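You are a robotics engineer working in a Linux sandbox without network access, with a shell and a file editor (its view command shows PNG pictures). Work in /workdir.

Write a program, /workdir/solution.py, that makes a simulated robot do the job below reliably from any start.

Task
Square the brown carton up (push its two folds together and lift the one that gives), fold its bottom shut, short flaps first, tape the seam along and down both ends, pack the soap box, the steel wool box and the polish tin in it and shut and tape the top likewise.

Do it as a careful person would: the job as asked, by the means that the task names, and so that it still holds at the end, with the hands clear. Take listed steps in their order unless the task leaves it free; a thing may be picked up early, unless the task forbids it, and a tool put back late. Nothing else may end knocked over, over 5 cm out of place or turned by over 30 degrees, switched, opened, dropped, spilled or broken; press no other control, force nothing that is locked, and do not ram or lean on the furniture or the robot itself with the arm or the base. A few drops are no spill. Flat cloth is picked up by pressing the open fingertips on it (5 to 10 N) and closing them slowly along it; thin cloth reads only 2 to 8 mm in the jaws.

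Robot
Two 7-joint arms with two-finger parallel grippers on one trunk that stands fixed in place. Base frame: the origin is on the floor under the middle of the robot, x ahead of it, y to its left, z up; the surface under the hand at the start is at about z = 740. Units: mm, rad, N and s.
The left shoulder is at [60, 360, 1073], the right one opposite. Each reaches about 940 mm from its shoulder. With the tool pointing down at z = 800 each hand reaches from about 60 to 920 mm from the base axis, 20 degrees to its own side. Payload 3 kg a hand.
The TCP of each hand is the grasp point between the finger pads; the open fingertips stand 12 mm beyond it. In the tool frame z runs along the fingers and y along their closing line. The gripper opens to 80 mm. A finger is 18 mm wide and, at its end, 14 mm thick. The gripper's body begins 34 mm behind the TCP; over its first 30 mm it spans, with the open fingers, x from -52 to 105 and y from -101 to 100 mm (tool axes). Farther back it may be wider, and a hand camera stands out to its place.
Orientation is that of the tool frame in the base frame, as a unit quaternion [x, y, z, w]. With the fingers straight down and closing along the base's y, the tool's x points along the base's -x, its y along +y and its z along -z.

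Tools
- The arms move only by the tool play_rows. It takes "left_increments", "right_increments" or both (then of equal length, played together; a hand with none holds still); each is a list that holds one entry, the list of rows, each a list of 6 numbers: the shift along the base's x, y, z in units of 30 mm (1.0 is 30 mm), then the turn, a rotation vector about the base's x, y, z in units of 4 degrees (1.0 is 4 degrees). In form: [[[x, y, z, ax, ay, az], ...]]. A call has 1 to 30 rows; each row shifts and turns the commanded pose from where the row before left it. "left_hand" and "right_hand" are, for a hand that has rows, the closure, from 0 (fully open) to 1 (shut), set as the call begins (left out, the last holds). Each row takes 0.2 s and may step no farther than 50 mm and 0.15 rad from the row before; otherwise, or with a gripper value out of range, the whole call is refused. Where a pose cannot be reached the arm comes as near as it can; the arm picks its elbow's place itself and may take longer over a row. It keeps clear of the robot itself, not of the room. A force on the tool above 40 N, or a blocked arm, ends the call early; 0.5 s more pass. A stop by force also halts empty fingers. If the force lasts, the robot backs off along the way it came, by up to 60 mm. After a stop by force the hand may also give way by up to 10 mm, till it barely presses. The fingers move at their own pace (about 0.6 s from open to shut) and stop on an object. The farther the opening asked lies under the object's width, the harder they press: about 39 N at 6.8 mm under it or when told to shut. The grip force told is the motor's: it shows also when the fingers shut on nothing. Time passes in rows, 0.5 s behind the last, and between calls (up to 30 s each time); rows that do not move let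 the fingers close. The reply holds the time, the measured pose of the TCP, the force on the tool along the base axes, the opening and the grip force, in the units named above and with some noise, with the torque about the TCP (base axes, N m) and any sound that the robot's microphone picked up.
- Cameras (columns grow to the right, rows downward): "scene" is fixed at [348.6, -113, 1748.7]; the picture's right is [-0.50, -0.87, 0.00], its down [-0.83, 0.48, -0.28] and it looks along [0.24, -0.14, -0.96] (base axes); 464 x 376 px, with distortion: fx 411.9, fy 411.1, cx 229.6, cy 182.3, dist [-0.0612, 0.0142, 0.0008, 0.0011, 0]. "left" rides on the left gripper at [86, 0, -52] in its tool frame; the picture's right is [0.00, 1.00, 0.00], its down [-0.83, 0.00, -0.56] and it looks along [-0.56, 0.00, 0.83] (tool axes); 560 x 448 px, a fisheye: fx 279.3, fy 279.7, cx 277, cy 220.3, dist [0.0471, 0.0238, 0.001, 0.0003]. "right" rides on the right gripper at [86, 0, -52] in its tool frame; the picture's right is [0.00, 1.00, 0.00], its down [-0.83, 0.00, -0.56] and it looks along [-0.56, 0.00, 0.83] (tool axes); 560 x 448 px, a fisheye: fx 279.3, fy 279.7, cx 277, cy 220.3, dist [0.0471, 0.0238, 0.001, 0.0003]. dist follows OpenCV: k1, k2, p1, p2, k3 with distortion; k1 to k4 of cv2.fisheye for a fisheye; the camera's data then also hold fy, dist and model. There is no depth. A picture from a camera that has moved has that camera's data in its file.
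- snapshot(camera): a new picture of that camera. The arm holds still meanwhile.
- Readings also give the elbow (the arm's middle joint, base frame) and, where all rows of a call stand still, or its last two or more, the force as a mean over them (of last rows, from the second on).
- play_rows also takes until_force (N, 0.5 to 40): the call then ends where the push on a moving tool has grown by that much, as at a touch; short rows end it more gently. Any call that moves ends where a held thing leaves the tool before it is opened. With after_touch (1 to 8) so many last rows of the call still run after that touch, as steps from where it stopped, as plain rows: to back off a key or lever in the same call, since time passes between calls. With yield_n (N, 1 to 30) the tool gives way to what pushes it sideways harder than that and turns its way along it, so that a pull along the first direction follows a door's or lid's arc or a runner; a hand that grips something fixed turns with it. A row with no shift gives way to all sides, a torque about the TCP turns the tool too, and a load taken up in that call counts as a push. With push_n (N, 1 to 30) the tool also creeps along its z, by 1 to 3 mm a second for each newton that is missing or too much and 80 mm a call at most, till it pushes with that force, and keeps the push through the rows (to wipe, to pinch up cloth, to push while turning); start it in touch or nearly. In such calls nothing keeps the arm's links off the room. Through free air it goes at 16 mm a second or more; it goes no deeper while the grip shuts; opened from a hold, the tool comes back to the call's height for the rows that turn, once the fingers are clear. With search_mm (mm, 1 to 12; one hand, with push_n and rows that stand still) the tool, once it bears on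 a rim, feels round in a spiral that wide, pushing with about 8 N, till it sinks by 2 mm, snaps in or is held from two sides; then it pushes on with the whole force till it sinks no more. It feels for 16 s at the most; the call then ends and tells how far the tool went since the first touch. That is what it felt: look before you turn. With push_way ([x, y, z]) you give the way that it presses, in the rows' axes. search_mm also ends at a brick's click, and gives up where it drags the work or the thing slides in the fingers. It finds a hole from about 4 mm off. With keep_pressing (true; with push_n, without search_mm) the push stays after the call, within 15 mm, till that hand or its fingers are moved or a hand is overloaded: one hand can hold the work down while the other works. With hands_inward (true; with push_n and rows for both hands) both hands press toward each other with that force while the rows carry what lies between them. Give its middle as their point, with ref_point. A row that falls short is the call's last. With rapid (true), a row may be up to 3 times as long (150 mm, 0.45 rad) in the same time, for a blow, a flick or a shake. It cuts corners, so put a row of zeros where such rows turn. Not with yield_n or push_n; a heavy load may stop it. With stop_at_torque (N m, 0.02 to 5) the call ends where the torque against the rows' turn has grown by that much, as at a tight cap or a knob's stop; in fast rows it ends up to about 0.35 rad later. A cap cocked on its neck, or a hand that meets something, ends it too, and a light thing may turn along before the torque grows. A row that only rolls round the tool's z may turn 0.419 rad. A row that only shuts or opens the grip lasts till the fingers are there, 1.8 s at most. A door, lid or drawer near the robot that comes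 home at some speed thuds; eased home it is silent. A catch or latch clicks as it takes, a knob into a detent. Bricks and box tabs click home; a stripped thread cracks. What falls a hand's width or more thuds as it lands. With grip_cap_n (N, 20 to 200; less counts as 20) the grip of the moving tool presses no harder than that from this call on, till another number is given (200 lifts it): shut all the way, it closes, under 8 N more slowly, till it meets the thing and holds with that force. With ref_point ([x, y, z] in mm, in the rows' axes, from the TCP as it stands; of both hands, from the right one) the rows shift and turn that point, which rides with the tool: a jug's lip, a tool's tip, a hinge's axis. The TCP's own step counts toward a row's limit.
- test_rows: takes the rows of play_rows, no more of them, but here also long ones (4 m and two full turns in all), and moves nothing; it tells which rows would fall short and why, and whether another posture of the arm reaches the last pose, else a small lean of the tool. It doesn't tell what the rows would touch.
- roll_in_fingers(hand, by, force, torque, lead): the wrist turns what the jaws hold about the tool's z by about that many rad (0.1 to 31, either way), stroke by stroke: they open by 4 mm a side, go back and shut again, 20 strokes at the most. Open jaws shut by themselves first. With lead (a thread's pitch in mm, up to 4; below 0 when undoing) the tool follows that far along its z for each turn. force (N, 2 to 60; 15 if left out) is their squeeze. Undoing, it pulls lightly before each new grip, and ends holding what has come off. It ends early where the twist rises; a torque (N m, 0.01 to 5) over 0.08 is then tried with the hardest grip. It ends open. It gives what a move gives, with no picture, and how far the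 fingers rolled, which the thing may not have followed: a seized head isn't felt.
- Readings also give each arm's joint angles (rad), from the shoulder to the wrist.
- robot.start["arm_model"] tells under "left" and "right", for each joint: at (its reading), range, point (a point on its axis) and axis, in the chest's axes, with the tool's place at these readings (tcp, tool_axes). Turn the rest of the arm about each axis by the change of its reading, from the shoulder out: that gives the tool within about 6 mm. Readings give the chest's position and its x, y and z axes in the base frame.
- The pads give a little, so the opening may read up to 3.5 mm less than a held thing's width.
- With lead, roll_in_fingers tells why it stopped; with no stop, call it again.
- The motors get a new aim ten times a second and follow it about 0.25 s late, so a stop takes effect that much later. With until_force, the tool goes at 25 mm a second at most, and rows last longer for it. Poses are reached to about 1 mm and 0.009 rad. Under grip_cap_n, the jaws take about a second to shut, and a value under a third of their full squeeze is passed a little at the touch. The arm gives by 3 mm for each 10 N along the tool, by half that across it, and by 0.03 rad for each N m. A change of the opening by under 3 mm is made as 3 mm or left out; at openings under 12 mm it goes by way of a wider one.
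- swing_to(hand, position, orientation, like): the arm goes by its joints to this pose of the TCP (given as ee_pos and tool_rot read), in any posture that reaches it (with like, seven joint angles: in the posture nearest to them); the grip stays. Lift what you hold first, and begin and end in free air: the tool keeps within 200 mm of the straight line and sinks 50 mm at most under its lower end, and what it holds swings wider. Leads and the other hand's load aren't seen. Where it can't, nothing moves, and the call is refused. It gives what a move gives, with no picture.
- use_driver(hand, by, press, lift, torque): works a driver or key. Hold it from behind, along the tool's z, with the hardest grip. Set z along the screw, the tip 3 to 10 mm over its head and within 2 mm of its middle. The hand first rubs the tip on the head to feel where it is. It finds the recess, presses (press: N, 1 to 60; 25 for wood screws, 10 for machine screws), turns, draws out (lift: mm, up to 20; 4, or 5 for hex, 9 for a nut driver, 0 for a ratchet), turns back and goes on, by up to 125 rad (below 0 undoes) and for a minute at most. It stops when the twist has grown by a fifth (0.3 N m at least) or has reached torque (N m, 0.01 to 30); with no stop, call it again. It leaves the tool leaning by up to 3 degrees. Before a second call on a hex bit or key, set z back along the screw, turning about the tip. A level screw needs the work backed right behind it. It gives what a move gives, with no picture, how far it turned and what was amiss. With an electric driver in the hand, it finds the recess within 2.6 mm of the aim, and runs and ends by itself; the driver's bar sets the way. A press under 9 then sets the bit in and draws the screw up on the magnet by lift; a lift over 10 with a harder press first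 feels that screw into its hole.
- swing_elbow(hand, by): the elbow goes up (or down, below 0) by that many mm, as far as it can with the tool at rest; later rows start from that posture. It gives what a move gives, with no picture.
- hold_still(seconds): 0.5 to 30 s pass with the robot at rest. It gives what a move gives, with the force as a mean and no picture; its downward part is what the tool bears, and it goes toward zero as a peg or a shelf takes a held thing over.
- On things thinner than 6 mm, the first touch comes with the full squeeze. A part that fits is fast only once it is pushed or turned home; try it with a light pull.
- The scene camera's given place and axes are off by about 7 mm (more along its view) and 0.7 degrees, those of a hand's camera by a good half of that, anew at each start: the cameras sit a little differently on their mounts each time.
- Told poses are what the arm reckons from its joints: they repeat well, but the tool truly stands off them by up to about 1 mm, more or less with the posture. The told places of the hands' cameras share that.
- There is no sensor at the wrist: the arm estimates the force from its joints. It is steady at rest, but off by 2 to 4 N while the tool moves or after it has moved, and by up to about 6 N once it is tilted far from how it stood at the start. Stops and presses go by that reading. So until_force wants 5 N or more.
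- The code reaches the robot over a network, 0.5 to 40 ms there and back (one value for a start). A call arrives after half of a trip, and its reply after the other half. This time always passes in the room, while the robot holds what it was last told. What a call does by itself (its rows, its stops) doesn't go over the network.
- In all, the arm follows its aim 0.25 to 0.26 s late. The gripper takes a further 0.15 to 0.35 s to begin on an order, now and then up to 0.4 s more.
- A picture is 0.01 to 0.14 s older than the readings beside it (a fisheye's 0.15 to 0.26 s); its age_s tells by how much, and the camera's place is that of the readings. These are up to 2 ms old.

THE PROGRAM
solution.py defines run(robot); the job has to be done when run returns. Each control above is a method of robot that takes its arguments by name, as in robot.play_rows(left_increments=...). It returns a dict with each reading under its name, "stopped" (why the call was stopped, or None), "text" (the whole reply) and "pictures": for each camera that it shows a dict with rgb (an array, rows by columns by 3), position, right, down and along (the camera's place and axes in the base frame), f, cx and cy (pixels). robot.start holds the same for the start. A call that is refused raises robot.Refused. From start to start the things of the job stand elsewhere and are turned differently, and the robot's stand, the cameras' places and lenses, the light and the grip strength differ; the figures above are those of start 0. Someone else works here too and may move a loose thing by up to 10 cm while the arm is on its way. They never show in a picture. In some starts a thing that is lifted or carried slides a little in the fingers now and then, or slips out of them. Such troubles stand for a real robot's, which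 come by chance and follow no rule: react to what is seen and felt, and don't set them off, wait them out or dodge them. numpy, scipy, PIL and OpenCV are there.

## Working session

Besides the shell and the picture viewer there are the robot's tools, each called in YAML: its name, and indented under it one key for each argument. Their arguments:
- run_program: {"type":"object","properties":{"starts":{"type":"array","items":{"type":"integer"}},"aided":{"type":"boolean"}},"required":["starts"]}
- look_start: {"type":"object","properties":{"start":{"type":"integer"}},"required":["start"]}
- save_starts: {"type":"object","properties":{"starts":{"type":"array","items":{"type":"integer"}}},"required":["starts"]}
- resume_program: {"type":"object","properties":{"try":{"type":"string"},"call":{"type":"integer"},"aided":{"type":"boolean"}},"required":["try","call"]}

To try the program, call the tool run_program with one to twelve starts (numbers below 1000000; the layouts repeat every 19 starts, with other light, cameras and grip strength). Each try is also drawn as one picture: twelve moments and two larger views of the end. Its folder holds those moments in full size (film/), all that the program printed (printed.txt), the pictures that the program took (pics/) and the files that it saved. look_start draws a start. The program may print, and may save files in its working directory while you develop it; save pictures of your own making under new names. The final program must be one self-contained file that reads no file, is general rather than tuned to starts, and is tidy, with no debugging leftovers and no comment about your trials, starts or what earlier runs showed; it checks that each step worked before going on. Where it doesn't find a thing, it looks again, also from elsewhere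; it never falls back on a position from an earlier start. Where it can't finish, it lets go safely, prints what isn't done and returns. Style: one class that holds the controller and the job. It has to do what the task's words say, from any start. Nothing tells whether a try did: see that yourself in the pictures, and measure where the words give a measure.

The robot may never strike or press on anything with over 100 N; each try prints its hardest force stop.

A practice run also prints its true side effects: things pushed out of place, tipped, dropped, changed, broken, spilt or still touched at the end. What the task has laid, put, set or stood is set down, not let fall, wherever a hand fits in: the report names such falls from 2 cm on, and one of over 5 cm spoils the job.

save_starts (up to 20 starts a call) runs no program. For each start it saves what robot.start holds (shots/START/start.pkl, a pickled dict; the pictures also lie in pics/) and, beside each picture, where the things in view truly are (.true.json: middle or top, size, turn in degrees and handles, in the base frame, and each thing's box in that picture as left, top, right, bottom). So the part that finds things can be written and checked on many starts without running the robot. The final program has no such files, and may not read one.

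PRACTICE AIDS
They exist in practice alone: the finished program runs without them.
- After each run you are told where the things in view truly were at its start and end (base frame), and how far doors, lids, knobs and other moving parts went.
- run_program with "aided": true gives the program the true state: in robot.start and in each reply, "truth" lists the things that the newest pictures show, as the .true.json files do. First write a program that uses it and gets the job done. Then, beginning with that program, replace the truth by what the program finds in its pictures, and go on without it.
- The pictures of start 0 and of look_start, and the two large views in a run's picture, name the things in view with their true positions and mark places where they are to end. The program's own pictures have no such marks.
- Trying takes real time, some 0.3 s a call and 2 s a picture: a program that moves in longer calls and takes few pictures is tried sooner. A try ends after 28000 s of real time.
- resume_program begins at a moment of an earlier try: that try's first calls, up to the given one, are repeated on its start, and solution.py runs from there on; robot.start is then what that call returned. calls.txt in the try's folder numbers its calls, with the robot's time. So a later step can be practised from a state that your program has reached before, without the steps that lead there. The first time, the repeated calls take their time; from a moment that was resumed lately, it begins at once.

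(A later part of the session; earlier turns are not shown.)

```bash
cd /workdir; head -c 29000 dev/d_job.py
```

```text
    @property
    def along(self):
        return heading(self.carton.yaw)

    @property
    def across(self):
        return heading(self.carton.yaw + 90)

    @property
    def rim(self):
        """The height of the creases of the long flaps in work."""
        return LONG_WALL + (BOARD / 2 if self.carton.stance == 'upright' else FLAP)

    def at(self, along, across, up):
        return self.carton.centre + along * self.along + across * self.across + up * Z

    def is_at(self, spot, yaw, tolerance):
        return np.linalg.norm(self.carton.centre - spot) < tolerance and abs(self.carton.yaw - yaw) < tolerance / 3

    # ---------------------------------------------------------------- taking and setting down

    def take(self, hand, name, parts, grasp, width, hover):
        """Hovers till the thing's parts are seen where grasp() expects them, then grips and lifts it."""
        for _ in range(TRIES):
            self.move({hand: shifted(grasp(), 190 * Z)}, {hand: shifted(grasp(), hover)}, grip={hand: 80})
            for part in parts:
                self.find(part, hand)
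            if np.linalg.norm(grasp()[0] + hover - self.aim[hand][0]) < 15:
                break
        else:
            raise Trouble(f'the {name} is not seen from close by')
        self.move({hand: shifted(grasp(), 65 * Z)}, grip={hand: width + 24}, step=30)
        self.move({hand: grasp()}, step=5, guard=10)
        self.clasp(hand, name, width)

    def clasp(self, hand, name, width):
        self.grip(hand, 0)
        if not 0.55 * width < self.width(hand) < width + 4:
            raise Trouble(f'the {name} is not in the fingers')
        self.held[hand] = name, self.aim[hand]

    def set_down(self, hand, *stations, slack=20):
        """Lowers what the hand holds through these stations, or till it stands on something, and lets go."""
        with suppress(Trouble):
            self.move(*stations, step=5, guard=12)
        self.grip(hand, self.width(hand) + slack)
        del self.held[hand]
        self.move(self.by(**{hand: 40 * Z}), step=14, rest=0)

    def way_up(self, hand):
        """The stations by which the held thing is lifted. The gun is nose-heavy, so it is tipped on its nose first."""
        name, (position, rot) = self.held[hand]
        nose, tip = position + rot @ DOWN.T @ (GUN_NOSE - GUN_GRIP), 30 * (name == 'tape gun')
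        poses = [(nose + tipped @ (position - nose), tipped @ rot) for tipped in (turn(rot[:, 1], tip * k / 4) for k in range(5))]
        return [{hand: pose} for pose in [*poses, shifted(poses[-1], 50 * Z), shifted(poses[-1], 220 * Z + 30 * Y - 3 * tip * X)]]

    def put_back(self, hand):
        *low, over, high = self.way_up(hand)
        self.move(high, over, step=25, twist=6)
        self.set_down(hand, *low[::-1], slack=26)
        self.move(self.by(**{hand: 130 * Z - 30 * X}))

    def pick(self, name, lean=0):
        """Lifts a good with the left hand, whose fingers lean by `lean` toward the camera's side."""
        length, width, height = GOODS[name]

        def grasp():
            centre, yaw = self.places[name]
            easy = 140 + wrap(bearing(self.aim['left'][1][:, 0]) - 140) / 10
            side = heading(140 if length == width else easy + wrap(yaw - easy, 180))
            off_middle = 10 if lean and length > width else 0
            return placed(centre + (height - 15) * Z + off_middle * side, tool(side * sin(lean) - Z * cos(lean), side))

        if name not in self.places:
            self.find_fallen(name)
        self.take('left', name, [name], grasp, width, 80 * Z)
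        del self.places[name]
        self.move(self.by(left=80 * Z), step=25, rest=0)

    def put_aside(self, name):
        self.pick(name)
        down = placed(self.aside[name] + (GOODS[name][2] - 14) * Z, DOWN)
        self.move({'left': shifted(down, 80 * Z)}, {'left': shifted(down, 50 * Z)})
        self.set_down('left', {'left': down})
        self.move(self.by(left=90 * Z))
        self.places[name] = self.aside[name], 0.0
        self.find(name, 'left')

    def in_the_way(self):
        """The goods that are not yet aside, the leftmost first, so that none is carried over another."""
        side = {name: self.places[name][0][1] if name in self.places else 0 for name in GOODS}
        return sorted((name for name in GOODS if side[name] < self.aside[name][1] - 30), key=side.get, reverse=True)

    def clear_table(self):
        for name in self.in_the_way():
            self.attempt(self.put_aside, name)
        if self.in_the_way():
            raise Trouble('a good is still in the way')

    # ---------------------------------------------------------------- setting the carton up

    def slide_flat(self):
        """Presses on the flat carton with both hands and slides it to where there is room."""
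        def press(up):
            return {'left': placed(self.at(-135, 0, 8 + up), tool(-Z, -self.along)),
                    'right': placed(self.at(115, 0, 12.5 + up), tool(-Z, self.along))}

        self.stand_by(350, aside=230, inward=10, ahead=-60)
        self.find('flat carton', 'right')
        centre, yaw = self.places['flat carton']
        self.carton = Carton(centre, wrap(yaw + 90, 180) - 90, 'lying', FLAT, OPEN)
        self.move(press(130), press(45), grip={'left': 70, 'right': 70})
        self.move(press(6), step=5, guard=10)
        self.move(press(-3), step=2)
        self.carton = self.carton._replace(centre=self.flat_spot, yaw=-90.0)
        self.move(press(-3), step=12, twist=2)
        self.move(press(50), step=15, rest=0)
        self.stand_by(280)
        self.locate()
        if not self.is_at(self.flat_spot, -90, 20):
            raise Trouble('the flat carton did not slide along')
        self.calibrate()
        self.stand_by(280)

    def at_folds(self, angle, gap=0.0, up=0.0):
        """Both hands' fingertips against the folds of the lying carton, its short walls raised by `angle`."""
        angles, *columns = zip((12, -6, 0, 6, 0), (20, -6, 0, 4, 0), (30, -1, 0, 3, 0), (50, -1, 0, 3, 0), (60, 0, 0, 3, 1),
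                               (90, 7.5, 30, 3, 1), (101, 16, 30, 3, 2), (112, 38, 30, 1, 3), (120, 38, 30, 0, 0.5))
        back, lean, push, down = (np.interp(angle, angles, column) for column in columns)
        middle = self.at(-HALF_W * sin(self.carton.skew), 0, up)
        left = middle - (HALF_L + back + gap) * self.along + (18 * sin(lean) + 2.2) * Z
        right = middle + (HALF_L + 2 * HALF_W * cos(angle) - push + gap) * self.along + (4 + 2 * HALF_W * sin(angle) - down) * Z
        return {'left': placed(left, tool(self.along * sin(lean) - Z * cos(lean), -self.along), -9 * X),
                'right': placed(right, tool(-self.along * sin(15) - Z * cos(15), self.along), -9 * X)}

    def square_up(self):
        """Pushes the folds together, lifts the one that gives and bends the walls on, so that they keep square."""
        def right(*angles, gap=0.0, up=0.0):
            return [{'right': self.at_folds(angle, gap, up)['right']} for angle in angles]

        first = max(2, 90 - self.carton.skew)
        self.move(self.at_folds(first, 60, 190), self.at_folds(first, 16, 40), grip={'left': 45, 'right': 45})
        self.move(self.at_folds(first, 16, 4), step=5, guard=10)
        self.move(self.at_folds(first, 16), *[self.at_folds(first + more) for more in (0, 3, 6, 10)], step=2.5)
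        self.move(*[self.at_folds(angle) for angle in range(20, 91, 10) if angle > first + 10], step=8)
        self.move(self.at_folds(101), self.at_folds(112), step=6)
        self.move(self.by(left=90 * Z - 120 * self.along), step=25, rest=0)
        self.move(*right(120, 128, 135), step=6)
        self.wait(12)
        self.move(*right(125, 115, 105, 95, gap=2, up=5), *right(90, gap=13, up=11), step=8, rest=0)
        self.move(self.by(left=120 * Z, right=50 * Z + 20 * self.along), step=30, rest=0)
        self.stand_by(330)
        self.locate(centre=self.at(-HALF_W * sin(self.carton.skew), 0, 0), skew=0.0)
        if abs(self.carton.skew) > 7:
            raise Trouble('the carton is not square')

    def quarter_turn(self, inward, half, heights, hold=(0, 0), start=45, shift=np.zeros(3)):
        """Squeezes the carton between the two walls `half` from its middle and rolls its top away from the robot.

        The left hand pushes along `inward`. The middle is at `heights` before and after, the fingers touch
        at `hold` (away, up) from it, and the hands begin turned by `start`. It ends shifted by `shift`.
        """
        middle = self.at(0, 0, heights[0])
        way = turn(inward, start) @ -Z

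        def squeeze(gap, part=0.0, up=0.0):
            station, rolled = {}, turn(inward, -90 * part)
            moved = self.at(0, 0, heights[0] * cos(90 * part) + heights[1] * sin(90 * part) + up) + shift * part
            for hand, side in HANDS.items():
                touch = middle + hold[0] * np.cross(Z, inward) + hold[1] * Z - side * inward * (half + gap)
                p, rot = placed(touch, tool(side * inward * cos(24) + way * sin(24), -way), 9 * X)
                station[hand] = moved + rolled @ (p - middle), rolled @ rot
            return station

        self.move(squeeze(55, up=170), squeeze(12), grip={'left': 64, 'right': 64}, step=25, rest=0)
        self.move(squeeze(-3.5), step=4)
        self.move(*[squeeze(-3.5, part, 12) for part in np.linspace(0, 1, 16)], step=14, rest=0)
        self.move(squeeze(-3.5, 1, 1), step=4)
        self.move(squeeze(12, 1, 1), step=5, rest=0)
        self.move(squeeze(60, 1, 160), rest=0)
        self.stand_by(370)

    def stand_bottom_up(self):
        self.quarter_turn(self.along, HALF_L + BOARD, (HALF_W + BOARD, HALF_TUBE), (0, 8), 35, self.spot - self.carton.centre)
        self.locate(centre=self.spot, yaw=self.carton.yaw + 180, stance='bottom up')

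    def bring_to_spot(self, offset=0):
        """Pinches the left long flap and carries the open carton, just over the table, to the work spot."""
        def pinch(out, up=0.0):
            way = Z * cos(self.carton.flaps[2]) - self.across * sin(self.carton.flaps[2])
            return {'left': (self.at(0, HALF_W + BOARD / 2, self.rim + up) + (FLAP - 18 + out) * way, tool(-way, self.along))}

        for _ in range(2):
            if self.is_at(self.spot + offset, HANDY_YAW, 15) or self.carton.flaps[2] > 60:
                return
            lift = 14 if self.carton.flaps[2] > -20 else 2
            self.move({**pinch(45, 20), 'right': self.lookout('right', 370, 310)}, pinch(45), grip={'left': 40})
            self.move(pinch(0), step=5, guard=10)
            self.grip('left', 0)
            self.move(pinch(0, lift), step=7, rest=0)
            self.carton = self.carton._replace(centre=self.spot + offset, yaw=HANDY_YAW)
            self.move(pinch(0, lift), step=15, twist=5)
            self.move(pinch(0), step=5)
            self.grip('left', 40)
            self.move(pinch(70), step=25, rest=0)
            self.stand_by(self.rim + 193)
            self.locate()

    def turn_upright(self):
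        end = HALF_L + BOARD
        if self.carton.stance == 'bottom up':
            self.quarter_turn(-self.across, HALF_W + BOARD, (HALF_TUBE, end))
            self.locate(stance='on end')
            self.spot = self.spot - 14 * X
        self.quarter_turn(-self.across, HALF_W + BOARD, (end, (LONG_WALL + BOARD) / 2), (-12, 0), 62, self.spot - self.carton.centre)
        self.locate(centre=self.spot, stance='upright', flaps=OPEN)

    # ---------------------------------------------------------------- the flaps

    def fold_short_flaps(self):
        """Bends both short flaps far into the carton and holds them, so that they spring back about level."""
        opening, lean, deepest = dict.fromkeys(HANDS, 80), dict.fromkeys(HANDS, 14), 147
        if self.carton.stance == 'upright':
            opening['left'], lean['left'] = 54, 0  # so the hand takes less room behind the low carton
            deepest = 134  # the goods are in the way

        def press(angle, gap=0.0, up=0.0):
            station = {}
            radius = np.interp(angle, [0, 90], [58, 40])
            for hand, side in HANDS.items():
                inward, tilt = -side * self.along, np.interp(angle, [0, 40], [0, lean[hand]])
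                rot = tool(inward * sin(tilt) - Z * cos(tilt), np.cross(inward, Z))
                spread = inward * cos(tilt) + Z * sin(tilt)
                way, outer = inward * sin(angle) + Z * cos(angle), Z * sin(angle) - inward * cos(angle)
                finger = max(0, -14 * spread @ outer, 20 - 0.35 * (angle + tilt))
                crease = self.at(side * (HALF_L + BOARD / 2), 0, self.rim - BOARD + up)
                station[hand] = placed(crease + radius * way + (BOARD / 2 + gap + finger) * outer - opening[hand] / 2 * spread, rot)
            return station

        self.bring_to_spot()
        first = min(*self.carton.flaps[:2], 40)
        self.move(press(first, 6, 40), grip=opening, step=35)
        self.move(press(first, 6), step=5, guard=10)
        self.move(*[press(angle) for angle in np.linspace(first, deepest, 22)])
        self.wait(12)
        self.move(*[press(angle) for angle in np.linspace(deepest, 60, 9)], press(35, 5, 45), rest=0)
        self.stand_by(self.rim + 193)
        self.locate(flaps=(SET * deepest, SET * deepest, *self.carton.flaps[2:]))
        if min(self.carton.flaps[:2]) < SET * deepest - 5.5:
            raise Trouble('a short flap sprang back up')

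    def on_long_flaps(self, angle, radius, gap, face, steep):
        """Both hands' fingertips on the long flaps' outer (face = 1) or inner (face = -1) sides."""
        station = {}
        for hand, side in HANDS.items():
            inward = -side * self.across
            rot = tool(inward * cos(steep) - Z * sin(steep), -inward)
            normal = face * (Z * sin(angle) - inward * cos(angle))
            touch = self.at(0, side * (HALF_W + BOARD / 2), self.rim) + radius * (inward * sin(angle) + Z * cos(angle))
            station[hand] = placed(touch + normal * (BOARD / 2 + gap + 9 * abs(rot[:, 0] @ normal)), rot)
        return station

    def spread_long_flaps(self):
        """Bends the long flaps outward, out of the way of the hand that packs."""
        def press(angle, radius=58, gap=0):
            return self.on_long_flaps(angle, radius, gap, -1, 60)

        self.bring_to_spot()
        self.move(press(0, 130, 5), press(0, 95, 18), grip={'left': 60, 'right': 60})
        self.move(press(0, gap=18), step=5, guard=10)
        self.move(*[press(angle, 58 + angle / 8) for angle in np.linspace(0, -75, 13)], step=10)
        self.wait(5)
        self.move(press(-50, 55), press(-25, 60), press(-15, 130), step=25, rest=0)
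        self.stand_by(self.rim + 193)
        self.locate(flaps=(0, 0, -41, -41))
        if max(self.carton.flaps[2:]) > -32:
            raise Trouble('a long flap sprang back up')

    def holding(self, along, across, skew, steep, press):
        """The open left hand pressing on the shut flaps, its fingers' line `skew` off the seam."""
        inward = heading(self.carton.yaw - 90 + skew)
        rot = tool(inward * cos(steep) - Z * sin(steep), -inward)
        return {'left': placed(self.at(along, across, self.rim + BOARD / 2 - press), rot, 9 * X)}

    def fold_long_flaps(self):
        """Folds both long flaps down and leaves the left hand holding them both."""
        def press(angles, gap=-1.0):
            return {hand: self.on_long_flaps(angle, np.interp(angle, [-50, 0, 90], [66, 60, 40]), gap, 1,
                                             np.interp(angle, [0, 90], [55, 48]))[hand] for hand, angle in angles.items()}

        def fold(angles, goal):
            return [press({hand: angle + (goal - angle) * part for hand, angle in angles.items()}) for part in np.linspace(0, 1, 17)]

        def reach_and_fold(hands, goal):
            angles = {hand: min(angle, 60) - 3 for hand, angle in zip(HANDS, self.carton.flaps[2:]) if hand in hands}
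            self.move(*[{hand: shifted(pose, HANDS[hand] * out * self.across + up * Z) for hand, pose in press(angles, 12).items()}
                        for out, up in ((20, 90), (20, 0), (0, 0))], step=25, rest=0)
            self.move(*fold(angles, goal), rest=0)

        self.bring_to_spot()
        if self.carton.stance == 'upright' and min(self.carton.flaps[2:]) < 20:
            # The short flaps still stand up a little and would jam the long ones: the right hand holds them down.
            level = placed(self.at(0, -40, self.rim - 2), tool(-Z, -self.across))
            self.move({'right': shifted(level, 110 * Z)}, {'right': shifted(level, 35 * Z)}, step=30)
            self.move({'right': level}, step=5, guard=10)
            reach_and_fold(['left'], 40)
            self.move(self.by(right=120 * Z), step=25, rest=0)
            reach_and_fold(['right'], 40)
            self.move(*fold(dict.fromkeys(HANDS, 40), 90), rest=0)
        else:
            reach_and_fold(HANDS, 90)
        self.move(press(dict.fromkeys(HANDS, 90), -5))
        self.wait(3)
        if max(self.pose(hand)[0][2] - self.aim[hand][0][2] for hand in HANDS) > 8:
            raise Trouble('a long flap did not go down')
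        self.move(self.by(left=50 * Z + 10 * self.across), self.holding(-48, 6, 26, 60, -50), step=20, rest=0)
        self.move(self.holding(-48, 0, 26, 60, -8), step=8, rest=0)
        self.move(self.holding(-48, 0, 26, 60, 6), step=3)
        self.move(self.by(right=20 * Z), self.by(right=90 * Z - 80 * self.across), step=15, rest=0)

    # ---------------------------------------------------------------- taping

    def handle_in_fingers(self):
        return self.coloured(self.look('right')[0]['tint'], RED)

    def take_gun(self):
        def grasp():
            roll, handle = self.places['tape roll'][0], self.places['gun handle'][0]
            lie = turn(Z, bearing(handle - roll) - bearing(GUN_HANDLE))
            return roll + lie @ GUN_GRIP, lie @ DOWN

        self.take('right', 'tape gun', ['tape roll', 'gun handle'], grasp, HANDLE, 170 * Z - 30 * X)
        before = self.handle_in_fingers()
        *low, high = self.way_up('right')
        self.move(*low, step=8, rest=0)
        self.move(high, step=18, rest=0)
        self.roll((95, 70, 76), step=25, twist=6)
        after = self.handle_in_fingers()
        if (before ^ after).sum() > 0.5 * before.sum():
            raise Trouble('the tape gun slid in the fingers')

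    def roll(self, *points, step=6, twist=4.5, **options):
        """Leads the gun's roller through points (along, up from the shut flaps, slope of the handle).

        Returns by how much (along, up) it ends off its aim.
        """
        roller = DOWN.T @ (GUN_ROLLER - GUN_GRIP)
        self.move(*[{'right': placed(self.at(along, 0, self.rim + BOARD / 2 + up),
                                     tool(self.across, Z * sin(slope) - self.along * cos(slope)), roller - TIP * Z)}
                    for along, up, slope in points], step=step, twist=twist, **options)
        if abs(self.width('right') - HANDLE) > 3:
            raise Trouble('the tape gun twisted in the fingers')
        reached, aimed = (p + rot @ roller for p, rot in (self.pose('right'), self.aim['right']))
        return np.array([self.along, Z]) @ (reached - aimed)

    def feel(self, along, up, slope, push):
        """Pushes the roller into a face by the vector `push` and returns the point at which it just touches."""
        aim, free = np.array([along, up]) + push, self.roll()
        for _ in range(5):
            given = self.roll((*aim, slope), step=2.5, rest=3) - free
            if -given @ unit(push) > 0.5 * np.linalg.norm(push):
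                return aim + given
            aim += 0.5 * np.array(push)
        raise Trouble('the roller did not meet the carton')

    def tape(self):
        """Rolls the tape up the far wall, along the seam and down the near wall, and cuts it there."""
        end = HALF_L + BOARD + ROLLER
        self.roll((end + 10, 30, 76), step=25)
        self.roll((end + 10, -20, 76), (end + 5, -47, 76), step=5, guard=10)
        self.carton = self.carton._replace(centre=self.at(self.feel(end, -47, 76, (-7.0, 0))[0] + 1 - end, 0, 0))
        self.roll((end - 9, -47, 77), rest=3)
        self.roll((end - 10, -30, 74), (end - 10, -12, 68), step=4, rest=0)
        self.roll((end - 5, -2, 68), (end - 1, 6, 70), (end - 9, 17, 74), (98, 19, 76), step=4, rest=0)
        top = self.feel(98, ROLLER - 1, 76, (0, -3.0))[1]
        self.roll((97, top - 2.5, 76), (60, top - 2.7, 72), step=5)
        self.move(self.by(left=16 * Z), self.holding(0, 54, 0, 46, -10), step=12, rest=0)
        self.move(self.holding(0, 54, 0, 46, 7), step=3)
        self.roll((-30, top - 3.3, 58), (-104, top - 4.7, 43), step=10)
        self.roll((-108, top + 5, 45), (-end - 3, top + 5, 50), (-end - 12, 2, 50), (-end - 10, -21, 42), rest=0)
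        near = self.feel(-end, -23, 30, (3.5, 0))[0]
        self.roll((near + 4, -27, 30), (near + 4.5, -47, 30), step=4, rest=2)
        for slope in (50, 53, 56, 59):
            self.roll((near + 4, -47, slope))
            if 'snap' in self.readings['text']:
                break
        self.roll((-end - 25, -40, slope), step=10, rest=0)
        self.roll((-end - 25, 50, 70), step=25, rest=0)
        self.move(self.by(left=20 * Z), step=10, rest=0)
        self.move(self.by(left=110 * Z + 110 * self.across), rest=0)

    def tape_contrast(self, picture, along, up):
        """How much the tape's track differs there from the board on both its sides; 0 if it is hidden."""
        bands = np.array([[self.at(along, middle + across, self.rim + BOARD / 2 + up) for across in range(-8, 9)]
                          for middle in (0, -42, 42)])
        track, *sides = np.median(self.tint_at(picture, bands), 1)
        return np.linalg.norm(sides - track, axis=1).min() * self.visible(picture, bands, self.boards(self.carton._replace(skew=0))).all()

    def inspect_tape(self):
        """Looks at the seam and at both ends: the tape must show all along its way."""
        pictures = self.look()
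        for side in (1, -1):
            inward = -self.across * cos(35) - side * self.along * sin(35)
            view = placed(self.at(210 * side, 115, self.rim + 115), tool(inward * cos(80) - Z * sin(80), -inward), (86, 0, -64))
            self.move({'left': view, 'right': self.lookout('right', 330, 310)})
            pictures += self.look('left')
        for side, (along, up) in itertools.product((1, -1), ((114, -48), (114, -29), (114, -11), *((k, 1) for k in range(5, 110, 19)))):
            if max(self.tape_contrast(picture, side * along, up) for picture in pictures) < 0.04:
                raise Trouble('the tape has a gap')

    def seal(self):
        self.fold_long_flaps()
        self.attempt(self.take_gun, hands=['right'])
        self.tape()
        self.put_back('right')
        self.stand_by(self.rim + 193)
        self.locate(flaps=SHUT)
        self.inspect_tape()
        self.stand_by(self.rim + 193)

    # ---------------------------------------------------------------- packing

    def inside(self, up, end=0):
        """The left hand in the carton. Tilted, its fingers reach toward the far (1) or near (-1) end."""
        tilt = np.interp(end, [-1, 0, 1], [-18, 0, 11])
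        rot = turn(self.across, -tilt) @ tool(self.across * sin(LEAN) - Z * cos(LEAN), self.across)
        return {'left': placed(self.at(1.33 * tilt, 21, BOARD + up), rot)}

    def look_inside(self, name):
        """How far along the carton a good lies in it, or None."""
        length, width, height = GOODS[name]
        self.move({**self.inside(225), 'right': self.lookout('right', 300, 330)}, step=30)
        cells = lattice(np.arange(-HALF_L, HALF_L), np.arange(-HALF_W, HALF_W), height + 2 * BOARD)
        tint = self.tint_at(self.look('left')[0], self.carton.centre + cells @ turn(Z, self.carton.yaw).T)
        covered = cells[self.coloured(tint, LOOKS[name][0])]
        return np.median(covered[:, 0]) if len(covered) > length * width / 5 else None

    def fetch(self, name):
        """Brings a good over the carton's middle. For one that fell right beside it, the carton makes room."""
        if name not in self.places:
            self.find_fallen(name)
        if HALF_W < (self.places[name][0] - self.carton.centre) @ self.across < 235:
            self.bring_to_spot(-110 * Y)
            self.put_aside(name)
            self.stand_by(self.rim + 193)
            self.bring_to_spot()
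        self.pick(name, LEAN)
        self.move(self.by(left=150 * Z), self.inside(225), self.inside(130))

    def pack(self, name, end):
        """Sets a good on the carton's floor: in the middle (end = 0), or slid to an end by opening the fingers."""
        def on_floor(toward, up=0):
            return self.inside(height - 12 + up + np.interp(toward, [-1, 0, 1], [7, 0, 4.5]), toward)

        height = GOODS[name][2]
        self.bring_to_spot()
        along = self.look_inside(name)
        if along is None:
            self.fetch(name)
        elif along * end < 12 * abs(end):
            toward = np.interp(along, [-24, 0, 15], [-1, 0, 1])
            self.move(self.inside(130))
            self.move(on_floor(toward, 25), on_floor(toward), step=5, guard=15)
            self.clasp('left', name, GOODS[name][1])
        if 'left' in self.held:
            self.move(on_floor(end, 20), step=5, guard=15)
            self.set_down('left', on_floor(end), slack=18 if end else 9)
        if end:
            self.move(self.inside(65), self.inside(57, -end), grip={'left': 0}, step=10, twist=5)
            self.move(self.inside(height - 2, -end), step=5, guard=15, rest=0)
            self.move(self.inside(22, end / 2), step=6, twist=4)
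            self.grip('left', 35)
            self.grip('left', 76)
            self.move(self.inside(32), grip={'left': 55}, step=4)
        self.move(self.inside(225), step=30, rest=0)
        self.stand_by(self.rim + 193)
        self.locate()
        along = self.look_inside(name)
        self.stand_by(self.rim + 193)
        if along is None or along * end < 68 * abs(end):
            raise Trouble(f'the {name} is not in its place in the carton')

    # ---------------------------------------------------------------- the job

    def back_off(self, hands):
        """Brings these hands clear; what they hold goes back to where they took it."""
        for hand in hands:
            if hand in self.held and self.width(hand) < 15:
                del self.held[hand]
        with suppress(Trouble):
            self.move(rest=5, grip={hand: self.width(hand) + 20 for hand in hands if hand not in self.held})
        with suppress(Trouble):
            self.move(self.by(**{hand: 25 * Z - 10 * self.aim[hand][1][:, 2] for hand in hands}), step=8, rest=0)
        with suppress(Trouble):
            self.move(self.by(**{hand: max(0, TABLE + 330 - self.aim[hand][0][2]) * Z for hand in hands}), step=20)
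        for hand in hands:
            if hand in self.held:
                with suppress(Trouble):
                    self.move(self.by(**{hand: 120 * Z}), step=20)
                    self.put_back(hand)
        with suppress(Trouble):
            self.stand_by(370, [hand for hand in hands if hand not in self.held], aside=140 if self.carton and len(hands) > 1 else 310)

    def attempt(self, step, *arguments, hands=HANDS):
        """Does a step. After a trouble it brings the hands clear, looks at the carton and tries again."""
        for tried in range(1, TRIES + 1):
            try:
                return step(*arguments)
            except Trouble:
                self.back_off(hands)
                if tried == TRIES:
                    raise
                if self.carton and hands is HANDS:
                    with suppress(Trouble):
                        self.locate()

    def steps(self):
        return [('looking over the table', self.survey),
                ('moving the goods out of the way', self.clear_table),
                ('sliding the carton to a free place', self.slide_flat),
                ('squaring the carton up', self.square_up),
                ('standing it bottom up', self.stand_bottom_up),
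                ('folding the short bottom flaps', self.fold_short_flaps),
                ('shutting and taping the bottom', self.seal),
                ('turning the carton upright', self.turn_upright),
                ('opening its top wide', self.spread_long_flaps),
                *[(f'packing the {name}', self.pack, name, end) for name, end in zip(GOODS, (-1, 1, 0))],
                ('folding the short top flaps', self.fold_short_flaps),
                ('shutting and taping the top', self.seal)]

    def run(self):
        steps = self.steps()
        for done, (_, *step) in enumerate(steps):
            try:
                self.attempt(*step)
            except Trouble as trouble:
                print(f'Stopped: 
```

```bash
cd /workdir; tail -c +29001 dev/d_job.py; cat dev/z_final.py; cat dev/y_dev.py dev/z_run.py; cat rs mk.sh
```

```text
{trouble}. Not done:', ', '.join(title for title, *_ in steps[done:]) + '.')
                return
        print('The carton is packed and taped.')


def run(robot):
    Packer(robot).run()


# ======================================================================== development harness
import pickle, os, time, traceback
np.set_printoptions(precision=1, suppress=True, linewidth=250)


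class Tap:
    """wraps the robot: numbers and records every call"""
    def __init__(s, robot, n=0):
        s._r = robot; s.start = robot.start; s.Refused = robot.Refused; s.n = n; s.tag = ''; s.rec = []; s.T = {}; s.o = dict(robot.start); s.take(robot.start); s.owner = None
    def take(s, o):
        s.o.update(o)
        for t in o.get('truth') or []: s.T[t['name']] = t
    def __getattr__(s, name):
        f = getattr(s._r, name)
        def g(**k):
            s.n += 1
            try: o = f(**k)
            except s.Refused as e:
                log('   REFUSED@%d' % s.n, name, e); raise
            s.take(o)
            s.rec.append((s.n, s.tag, name, k, {a: b for a, b in o.items() if a != 'pictures'}))
            if name == 'snapshot':
                c = k['camera']; pickle.dump(o, open('snap_%03d_%s.pkl' % (s.n, c), 'wb'))
            elif name != 'test_rows': s.state(o)
            return o
        return g
    def state(s, o):
        T = {t['name']: t for t in o.get('truth') or []}; c = T.get('brown carton')
        t = '%s @%d ' % (s.tag[:9], s.n)
        for h in HANDS:
            q = np.array(o[h + '_joint angles']); lim = np.array(LIM); m = np.minimum(q - lim[:, 0], lim[:, 1] - q)
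            t += '%s F%s w%.0f%s ' % (h[0].upper(), str(np.round(o[h + '_force']).astype(int).tolist()).replace(' ', ''), o[h + '_width'], ' j%d:%.2f' % (m.argmin() + 1, m.min()) if m.min() < 0.2 else '')
        if c: t += '| %s y%.0f t%s ' % (str([int(v) for v in c['centre']]).replace(' ', ''), c.get('yaw'), c.get('tilt'))
        g = lambda *ns: ','.join('%d' % T['brown carton ' + n]['now'] if 'brown carton ' + n in T else '?' for n in ns)
        t += 'B' + g(*[a + ' bottom flap' for a in ('back', 'front', 'left', 'right')]) + ' T' + g(*[a + ' top flap' for a in ('back', 'front', 'left', 'right')]) + ' W' + g('left wall')
        log(t)
        for l in o['text'].split('\n'):
            if not l.startswith(('left_', 'right_', 'chest', 't:', 'left joints', 'right joints', 'stops so', 'head pan')): log('   note:', l[:300])
LIM = [[-2.86234, 2.86234], [-1.72788, 1.72788], [-2.86234, 2.86234], [0.10472, 3.03687], [-2.86234, 2.86234], [-0.57596, 3.12414], [-3.64774, 2.07694]]


def log(*a):
    with open('log.txt', 'a') as f: print(*a, file=f)


def true_state(T):
    try:
        f, b = (np.array(T[n]['centre'], float) for n in ('brown carton', 'brown carton back wall'))
        return (f + b) / 2, T['brown carton']['yaw'] if abs(f[2] - b[2]) > 5 else bearing(f - b) + 90
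    except KeyError: return np.zeros(3), 0


class Dev(Packer):
    def find(s, name, hand):
        Packer.find(s, name, hand); c, y = s.places[name]; T = s.robot.T; o = ''
        t = T.get({'tape roll': 'red tape gun', 'gun handle': 'red tape gun', 'flat carton': 'brown carton'}.get(name, name))
        if t:
            off = {'tape roll': (38, 7.5, 0), 'gun handle': (-88.5, -16.5, 0), 'flat carton': (75, 0, 0)}.get(name, (0, 0, 0))
            o = 'err %s %.1f' % ((c - t['centre'] - turn(Z, t['yaw']) @ off)[:2], wrap(y - t['yaw'], 180) * ('tin' not in name and 'roll' not in name))
        log('   found', name, c[:2], '%.0f' % y, o)
    def measure(s, pictures, expected):
        k, m = Packer.measure(s, pictures, expected); o = ''
        if 'brown carton back wall' in s.robot.T:
            c, y = true_state(s.robot.T); o = 'err %s %.1f' % ((k.centre - c)[:2], wrap(k.yaw - y, 180))
        log('   measured', k.stance, k.centre[:2], 'y%.1f s%.1f' % (k.yaw, k.skew), np.round(k.flaps), 'm%.2f' % m, o); return k, m
    def calibrate(s):
        Packer.calibrate(s); log('   mounts', s.mounts['left'], s.mounts['right'], s.carton.skew.round(1), (s.carton.centre - true_state(s.robot.T)[0])[:2] if s.robot.T else '')
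    def survey(s):
        Packer.survey(s); log('   spot', s.spot, 'missing', set(LOOKS) - set(s.places), 'aside', *[v[:2] for v in s.aside.values()])
    def feel(s, *a):
        r = Packer.feel(s, *a); log('   felt', r - a[:2]); return r
    def find_fallen(s, name):
        Packer.find_fallen(s, name); log('   fallen', name, *s.places[name], s.robot.T.get(name, {}).get('centre'), s.robot.T.get(name, {}).get('tilt'))
    def look_inside(s, name):
        a = Packer.look_inside(s, name); log('   inside', name, a and round(a)); return a
    def handle_in_fingers(s):
        m = Packer.handle_in_fingers(s); b = getattr(s, 'hm', m); s.hm = m; log('   handle', m.sum(), 'changed %.3f' % ((m ^ b).sum() / m.sum()), 'end row', np.nonzero(m.sum(1) > 20)[0].max()); return m
    def tape_contrast(s, p, a, u):
        v = Packer.tape_contrast(s, p, a, u); s.tc[a, u] = max(v, s.tc.get((a, u), 0)); return v
    def inspect_tape(s):
        s.tc = {}
        try: Packer.inspect_tape(s)
        finally: log('   contrast', *['%.0f' % (100 * v) for v in s.tc.values()])
    def back_off(s, hands):
        import sys; log('TROUBLE', sys.exc_info()[1]); s.robot.snapshot(camera='scene'); Packer.back_off(s, hands)


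def drive(robot, cls, resume=None, first=0, last=99):
    states = {}; tap = Tap(robot); p = cls(tap)
    if resume:
        states = pickle.load(open('/workdir/runs/%s_start%s/states.pkl' % (resume, os.getcwd().split('start')[-1].split('_')[0]), 'rb'))
        tap.n, saved, T = states[first]; p.__dict__.update(saved); p.carton = p.carton and Carton(*p.carton); tap.T = {**T, **tap.T}
    try:
        for i, (_, f, *a) in enumerate(p.steps()):
            if i < first: continue
            states[i] = pickle.loads(pickle.dumps((tap.n, {k: v and tuple(v) if k == 'carton' else v for k, v in p.__dict__.items() if k not in ('robot', 'readings')}, tap.T)))
            log('== step %d %s %s after call %d t=%.0f' % (i, f.__name__, a, tap.n, tap.o['t']))
            if i > last: break
            tap.tag = f.__name__
            p.attempt(f, *a)
        else: log('== step 99 DONE t=%.0f' % tap.o['t'])
    except Exception as e:
        log('FAILED', traceback.format_exc()[-900:] if not isinstance(e, Trouble) else e)
    pickle.dump(states, open('states.pkl', 'wb')); pickle.dump(tap.rec, open('rec.pkl', 'wb'))
    return p


RESUME = dict(resume=None, first=0, last=99)
TRIES = 3


def run(robot):
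    drive(robot, Dev, **RESUME)
#!/bin/bash
# rs RUN FIRST LAST  -> solution.py that resumes
cd /workdir; sed -i "s/^RESUME = .*/RESUME = dict(resume=$( [ "$1" = - ] && echo None || echo \'$1\' ), first=$2, last=$3)/" dev/z_run.py; ./mk.sh $(cat parts) y_dev z_run
#!/bin/bash
cd /workdir; rm -f solution.py; for f in "$@"; do cat dev/$f.py >> solution.py; done; python3 -m py_compile solution.py
```

View /workdir/runs/044_start10/film.png

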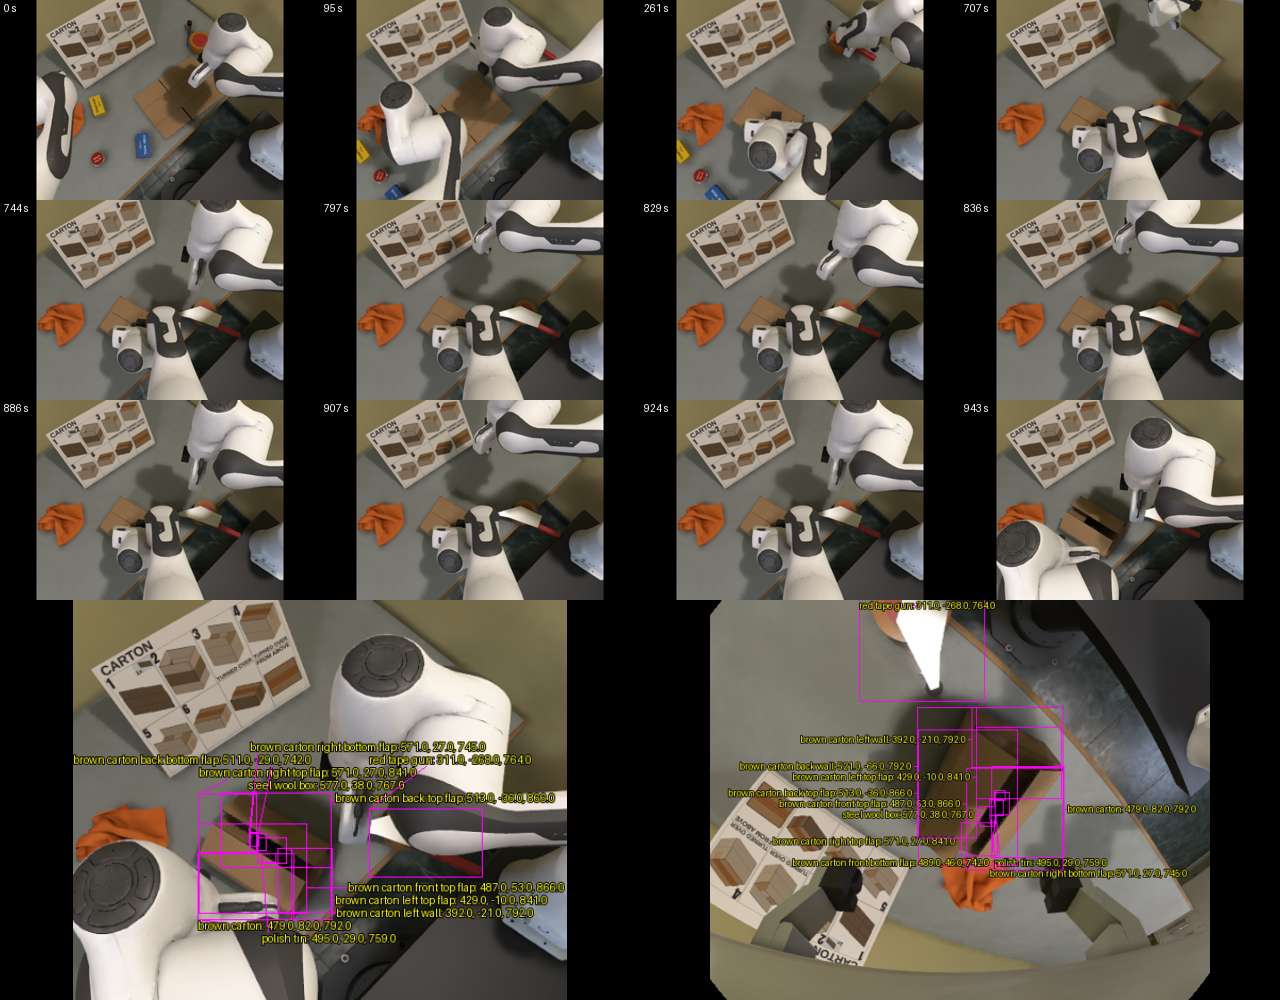

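```bash
cd /workdir; ls runs/044_start10 | head -20; grep -n "TROUBLE" runs/044_start10/log.txt | head -3; n=$(grep -n "TROUBLE" runs/044_start10/log.txt | head -1 | cut -d: -f1); sed -n "$((n-16)),$((n+14))p" runs/044_start10/log.txt | cut -c1-200; cat sv.py; cat off.py
```

```text
calls.txt
film
film.png
log.txt
pics
printed.txt
rec.pkl
snap_004_left.pkl
snap_005_right.pkl
snap_007_left.pkl
snap_008_right.pkl
snap_009_scene.pkl
snap_011_left.pkl
snap_021_left.pkl
snap_023_left.pkl
snap_033_left.pkl
snap_035_left.pkl
snap_045_left.pkl
snap_049_right.pkl
snap_058_left.pkl
257:TROUBLE stopped in row 4 (left hand): the held thing left the tool; the commanded pose is now the measured one
367:TROUBLE stopped in row 5 (right hand): the held thing left the tool; the commanded pose is now the measured one
378:TROUBLE the tape roll is nowhere to be seen
   measured upright [492.2   4.9] y16.1 s-0.5 [ -1.   0. -41. -41.] m1.56 err [ 1.2 -0.6] -0.6
pack @243 L F[2,3,1] w80 R F[0,1,0] w80 | [469,79,792] y16 t90 B90,90,89,89 T-41,-40,0,0 W89
   inside soap box -87
pack @245 L F[1,0,2] w80 R F[-1,0,-1] w80 | [469,79,792] y16 t90 B90,90,89,89 T-41,-40,0,0 W89
pack @246 L F[1,2,2] w80 R F[-2,0,0] w80 | [469,79,792] y16 t90 B90,90,89,89 T-41,-40,0,0 W89
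pack @247 L F[1,2,2] w80 R F[-2,0,0] w80 | [469,79,792] y16 t90 B90,90,89,89 T-41,-40,0,0 W89
== step 10 pack ['steel wool box', 1] after call 247 t=476
pack @248 L F[2,3,0] w80 R F[0,0,0] w80 | [469,79,792] y16 t90 B90,90,89,89 T-41,-40,0,0 W89
   inside steel wool box None
pack @250 L F[1,0,1] w80 R F[-2,0,-1] w80 | [469,79,792] y16 t90 B?,90,89,89 T-41,-40,0,0 W89
   found steel wool box [440.9 354.7] 0 err [-0.1  0.7] -1.9
pack @252 L F[0,1,2] w76 R F[-2,0,0] w80 | [469,79,792] y16 t90 B?,90,89,89 T-41,-40,0,0 W89
pack @253 L F[1,0,4] w76 R F[-2,-1,-1] w80 | [469,79,792] y16 t90 B?,90,89,89 T-41,-40,0,0 W89
pack @254 L F[1,0,4] w52 R F[-2,-1,0] w80 | [469,79,792] y16 t90 B?,90,89,89 T-41,-40,0,0 W89
pack @255 L F[-1,-1,3] w42 R F[-1,0,-1] w80 | [469,79,792] y16 t90 B?,90,89,89 T-41,-40,0,0 W89
   note: stopped in row 4 (left hand): the held thing left the tool; the commanded pose is now the measured one
TROUBLE stopped in row 4 (left hand): the held thing left the tool; the commanded pose is now the measured one
pack @257 L F[-1,0,2] w0 R F[-1,0,-1] w80 | [469,79,792] y16 t90 B?,90,89,89 T-41,-40,0,0 W89
pack @258 L F[1,-1,2] w0 R F[0,0,0] w80 | [469,79,792] y16 t90 B?,90,89,89 T-41,-40,0,0 W89
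pack @259 L F[1,0,1] w0 R F[0,0,1] w80 | [469,79,792] y16 t90 B90,?,89,? T-41,-40,0,0 W89
pack @260 L F[1,2,1] w0 R F[0,0,1] w80 | [469,79,792] y16 t90 B90,?,89,? T-41,-40,0,0 W89
pack @261 L F[-1,-2,3] w0 R F[-1,0,2] w80 | [469,79,792] y16 t90 B?,90,89,89 T-41,-40,0,0 W89
pack @262 L F[0,0,2] w0 R F[0,0,2] w80 | [469,79,792] y16 t90 B?,90,89,89 T-41,-40,0,0 W89
   note: stopped in row 9 (left hand): the force on the tool changed by as much as was asked; the commanded pose now lies on the row's line, as far along as the tool got
pack @263 L F[0,0,2] w26 R F[0,0,2] w80 | [469,79,792] y16 t90 B?,90,89,89 T-41,-40,0,0 W89
pack @264 L F[0,1,0] w26 R F[0,1,1] w80 | [469,79,792] y16 t90 B?,90,89,89 T-41,-40,0,0 W89
pack @265 L F[0,0,1] w26 R F[-1,0,1] w80 | [469,79,792] y16 t90 B?,90,?,89 T-41,-40,0,0 W89
pack @266 L F[1,1,0] w80 R F[-1,-2,0] w80 | [469,79,792] y16 t90 B90,90,89,89 T-41,-40,0,0 W89
pack @267 L F[0,0,1] w80 R F[-1,0,-1] w80 | [469,79,792] y16 t90 B90,90,89,89 T-41,-40,0,0 W89
pack @268 L F[-1,1,1] w80 R F[-1,0,0] w80 | [469,79,792] y16 t90 B90,90,89,89 T-41,-40,0,0 W89
   measured upright [492.3   4.5] y16.0 s-0.5 [ -1.   0. -41. -41.] m1.60 err [ 1.3 -1. ] -0.7
#!/usr/bin/env python3
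# sv.py RUN_startS cols scale n_cam ... -> v/a.png
import sys,pickle,glob,numpy as np,cv2
r,n,sc=sys.argv[1],int(sys.argv[2]),float(sys.argv[3]); L=[]
for k in sys.argv[4:]:
    f=glob.glob('runs/%s/snap_%03d_*.pkl'%(r,int(k)))[0]; c,p=list(pickle.load(open(f,'rb'))['pictures'].items())[0]; im=p['rgb'][...,::-1]
    if c!='scene': im=im[::-1,::-1]
    im=cv2.resize(im,(int(560*sc),int(448*sc)),interpolation=cv2.INTER_CUBIC if sc>=0.83 else cv2.INTER_AREA); im=(255*(im/255.)**0.75).astype(np.uint8)
    cv2.putText(im,k+c,(3,14),0,0.5,(0,255,255),1); L.append(im)
while len(L)%n: L.append(L[0]*0)
cv2.imwrite('v/a.png',np.vstack([np.hstack(L[i:i+n]) for i in range(0,len(L),n)]))
"""offline helper: from off import *; p=at('043_start1'); pic=p.pic(n)"""
import pickle,glob,numpy as np,types
np.set_printoptions(precision=1,suppress=True,linewidth=200)
exec(''.join(open(f'/workdir/dev/{f}.py').read() for f in open('/workdir/parts').read().split()))
class Off(Packer):
    def __init__(s,run,step=None):
        s.runname=run; s.rec=pickle.load(open(f'runs/{run}/rec.pkl','rb'))
        first=[o for *_,o in s.rec if 'left_ee_pos' in o][0]
        Packer.__init__(s,types.SimpleNamespace(start=first))
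        if step is not None:
            s.__dict__.update(pickle.load(open(f'runs/{run}/states.pkl','rb'))[step][1]); s.carton=s.carton and Carton(*s.carton)
    def pic(s,n):
        s.T={}
        for k,_,_,_,o in s.rec:
            if k<=n: s.readings.update(o); s.T.update({t['name']:t for t in o.get('truth') or []})
        o=pickle.load(open(glob.glob(f'runs/{s.runname}/snap_{n:03d}_*')[0],'rb')); (c,p),=o['pictures'].items()
        return s.develop(c,p)
```

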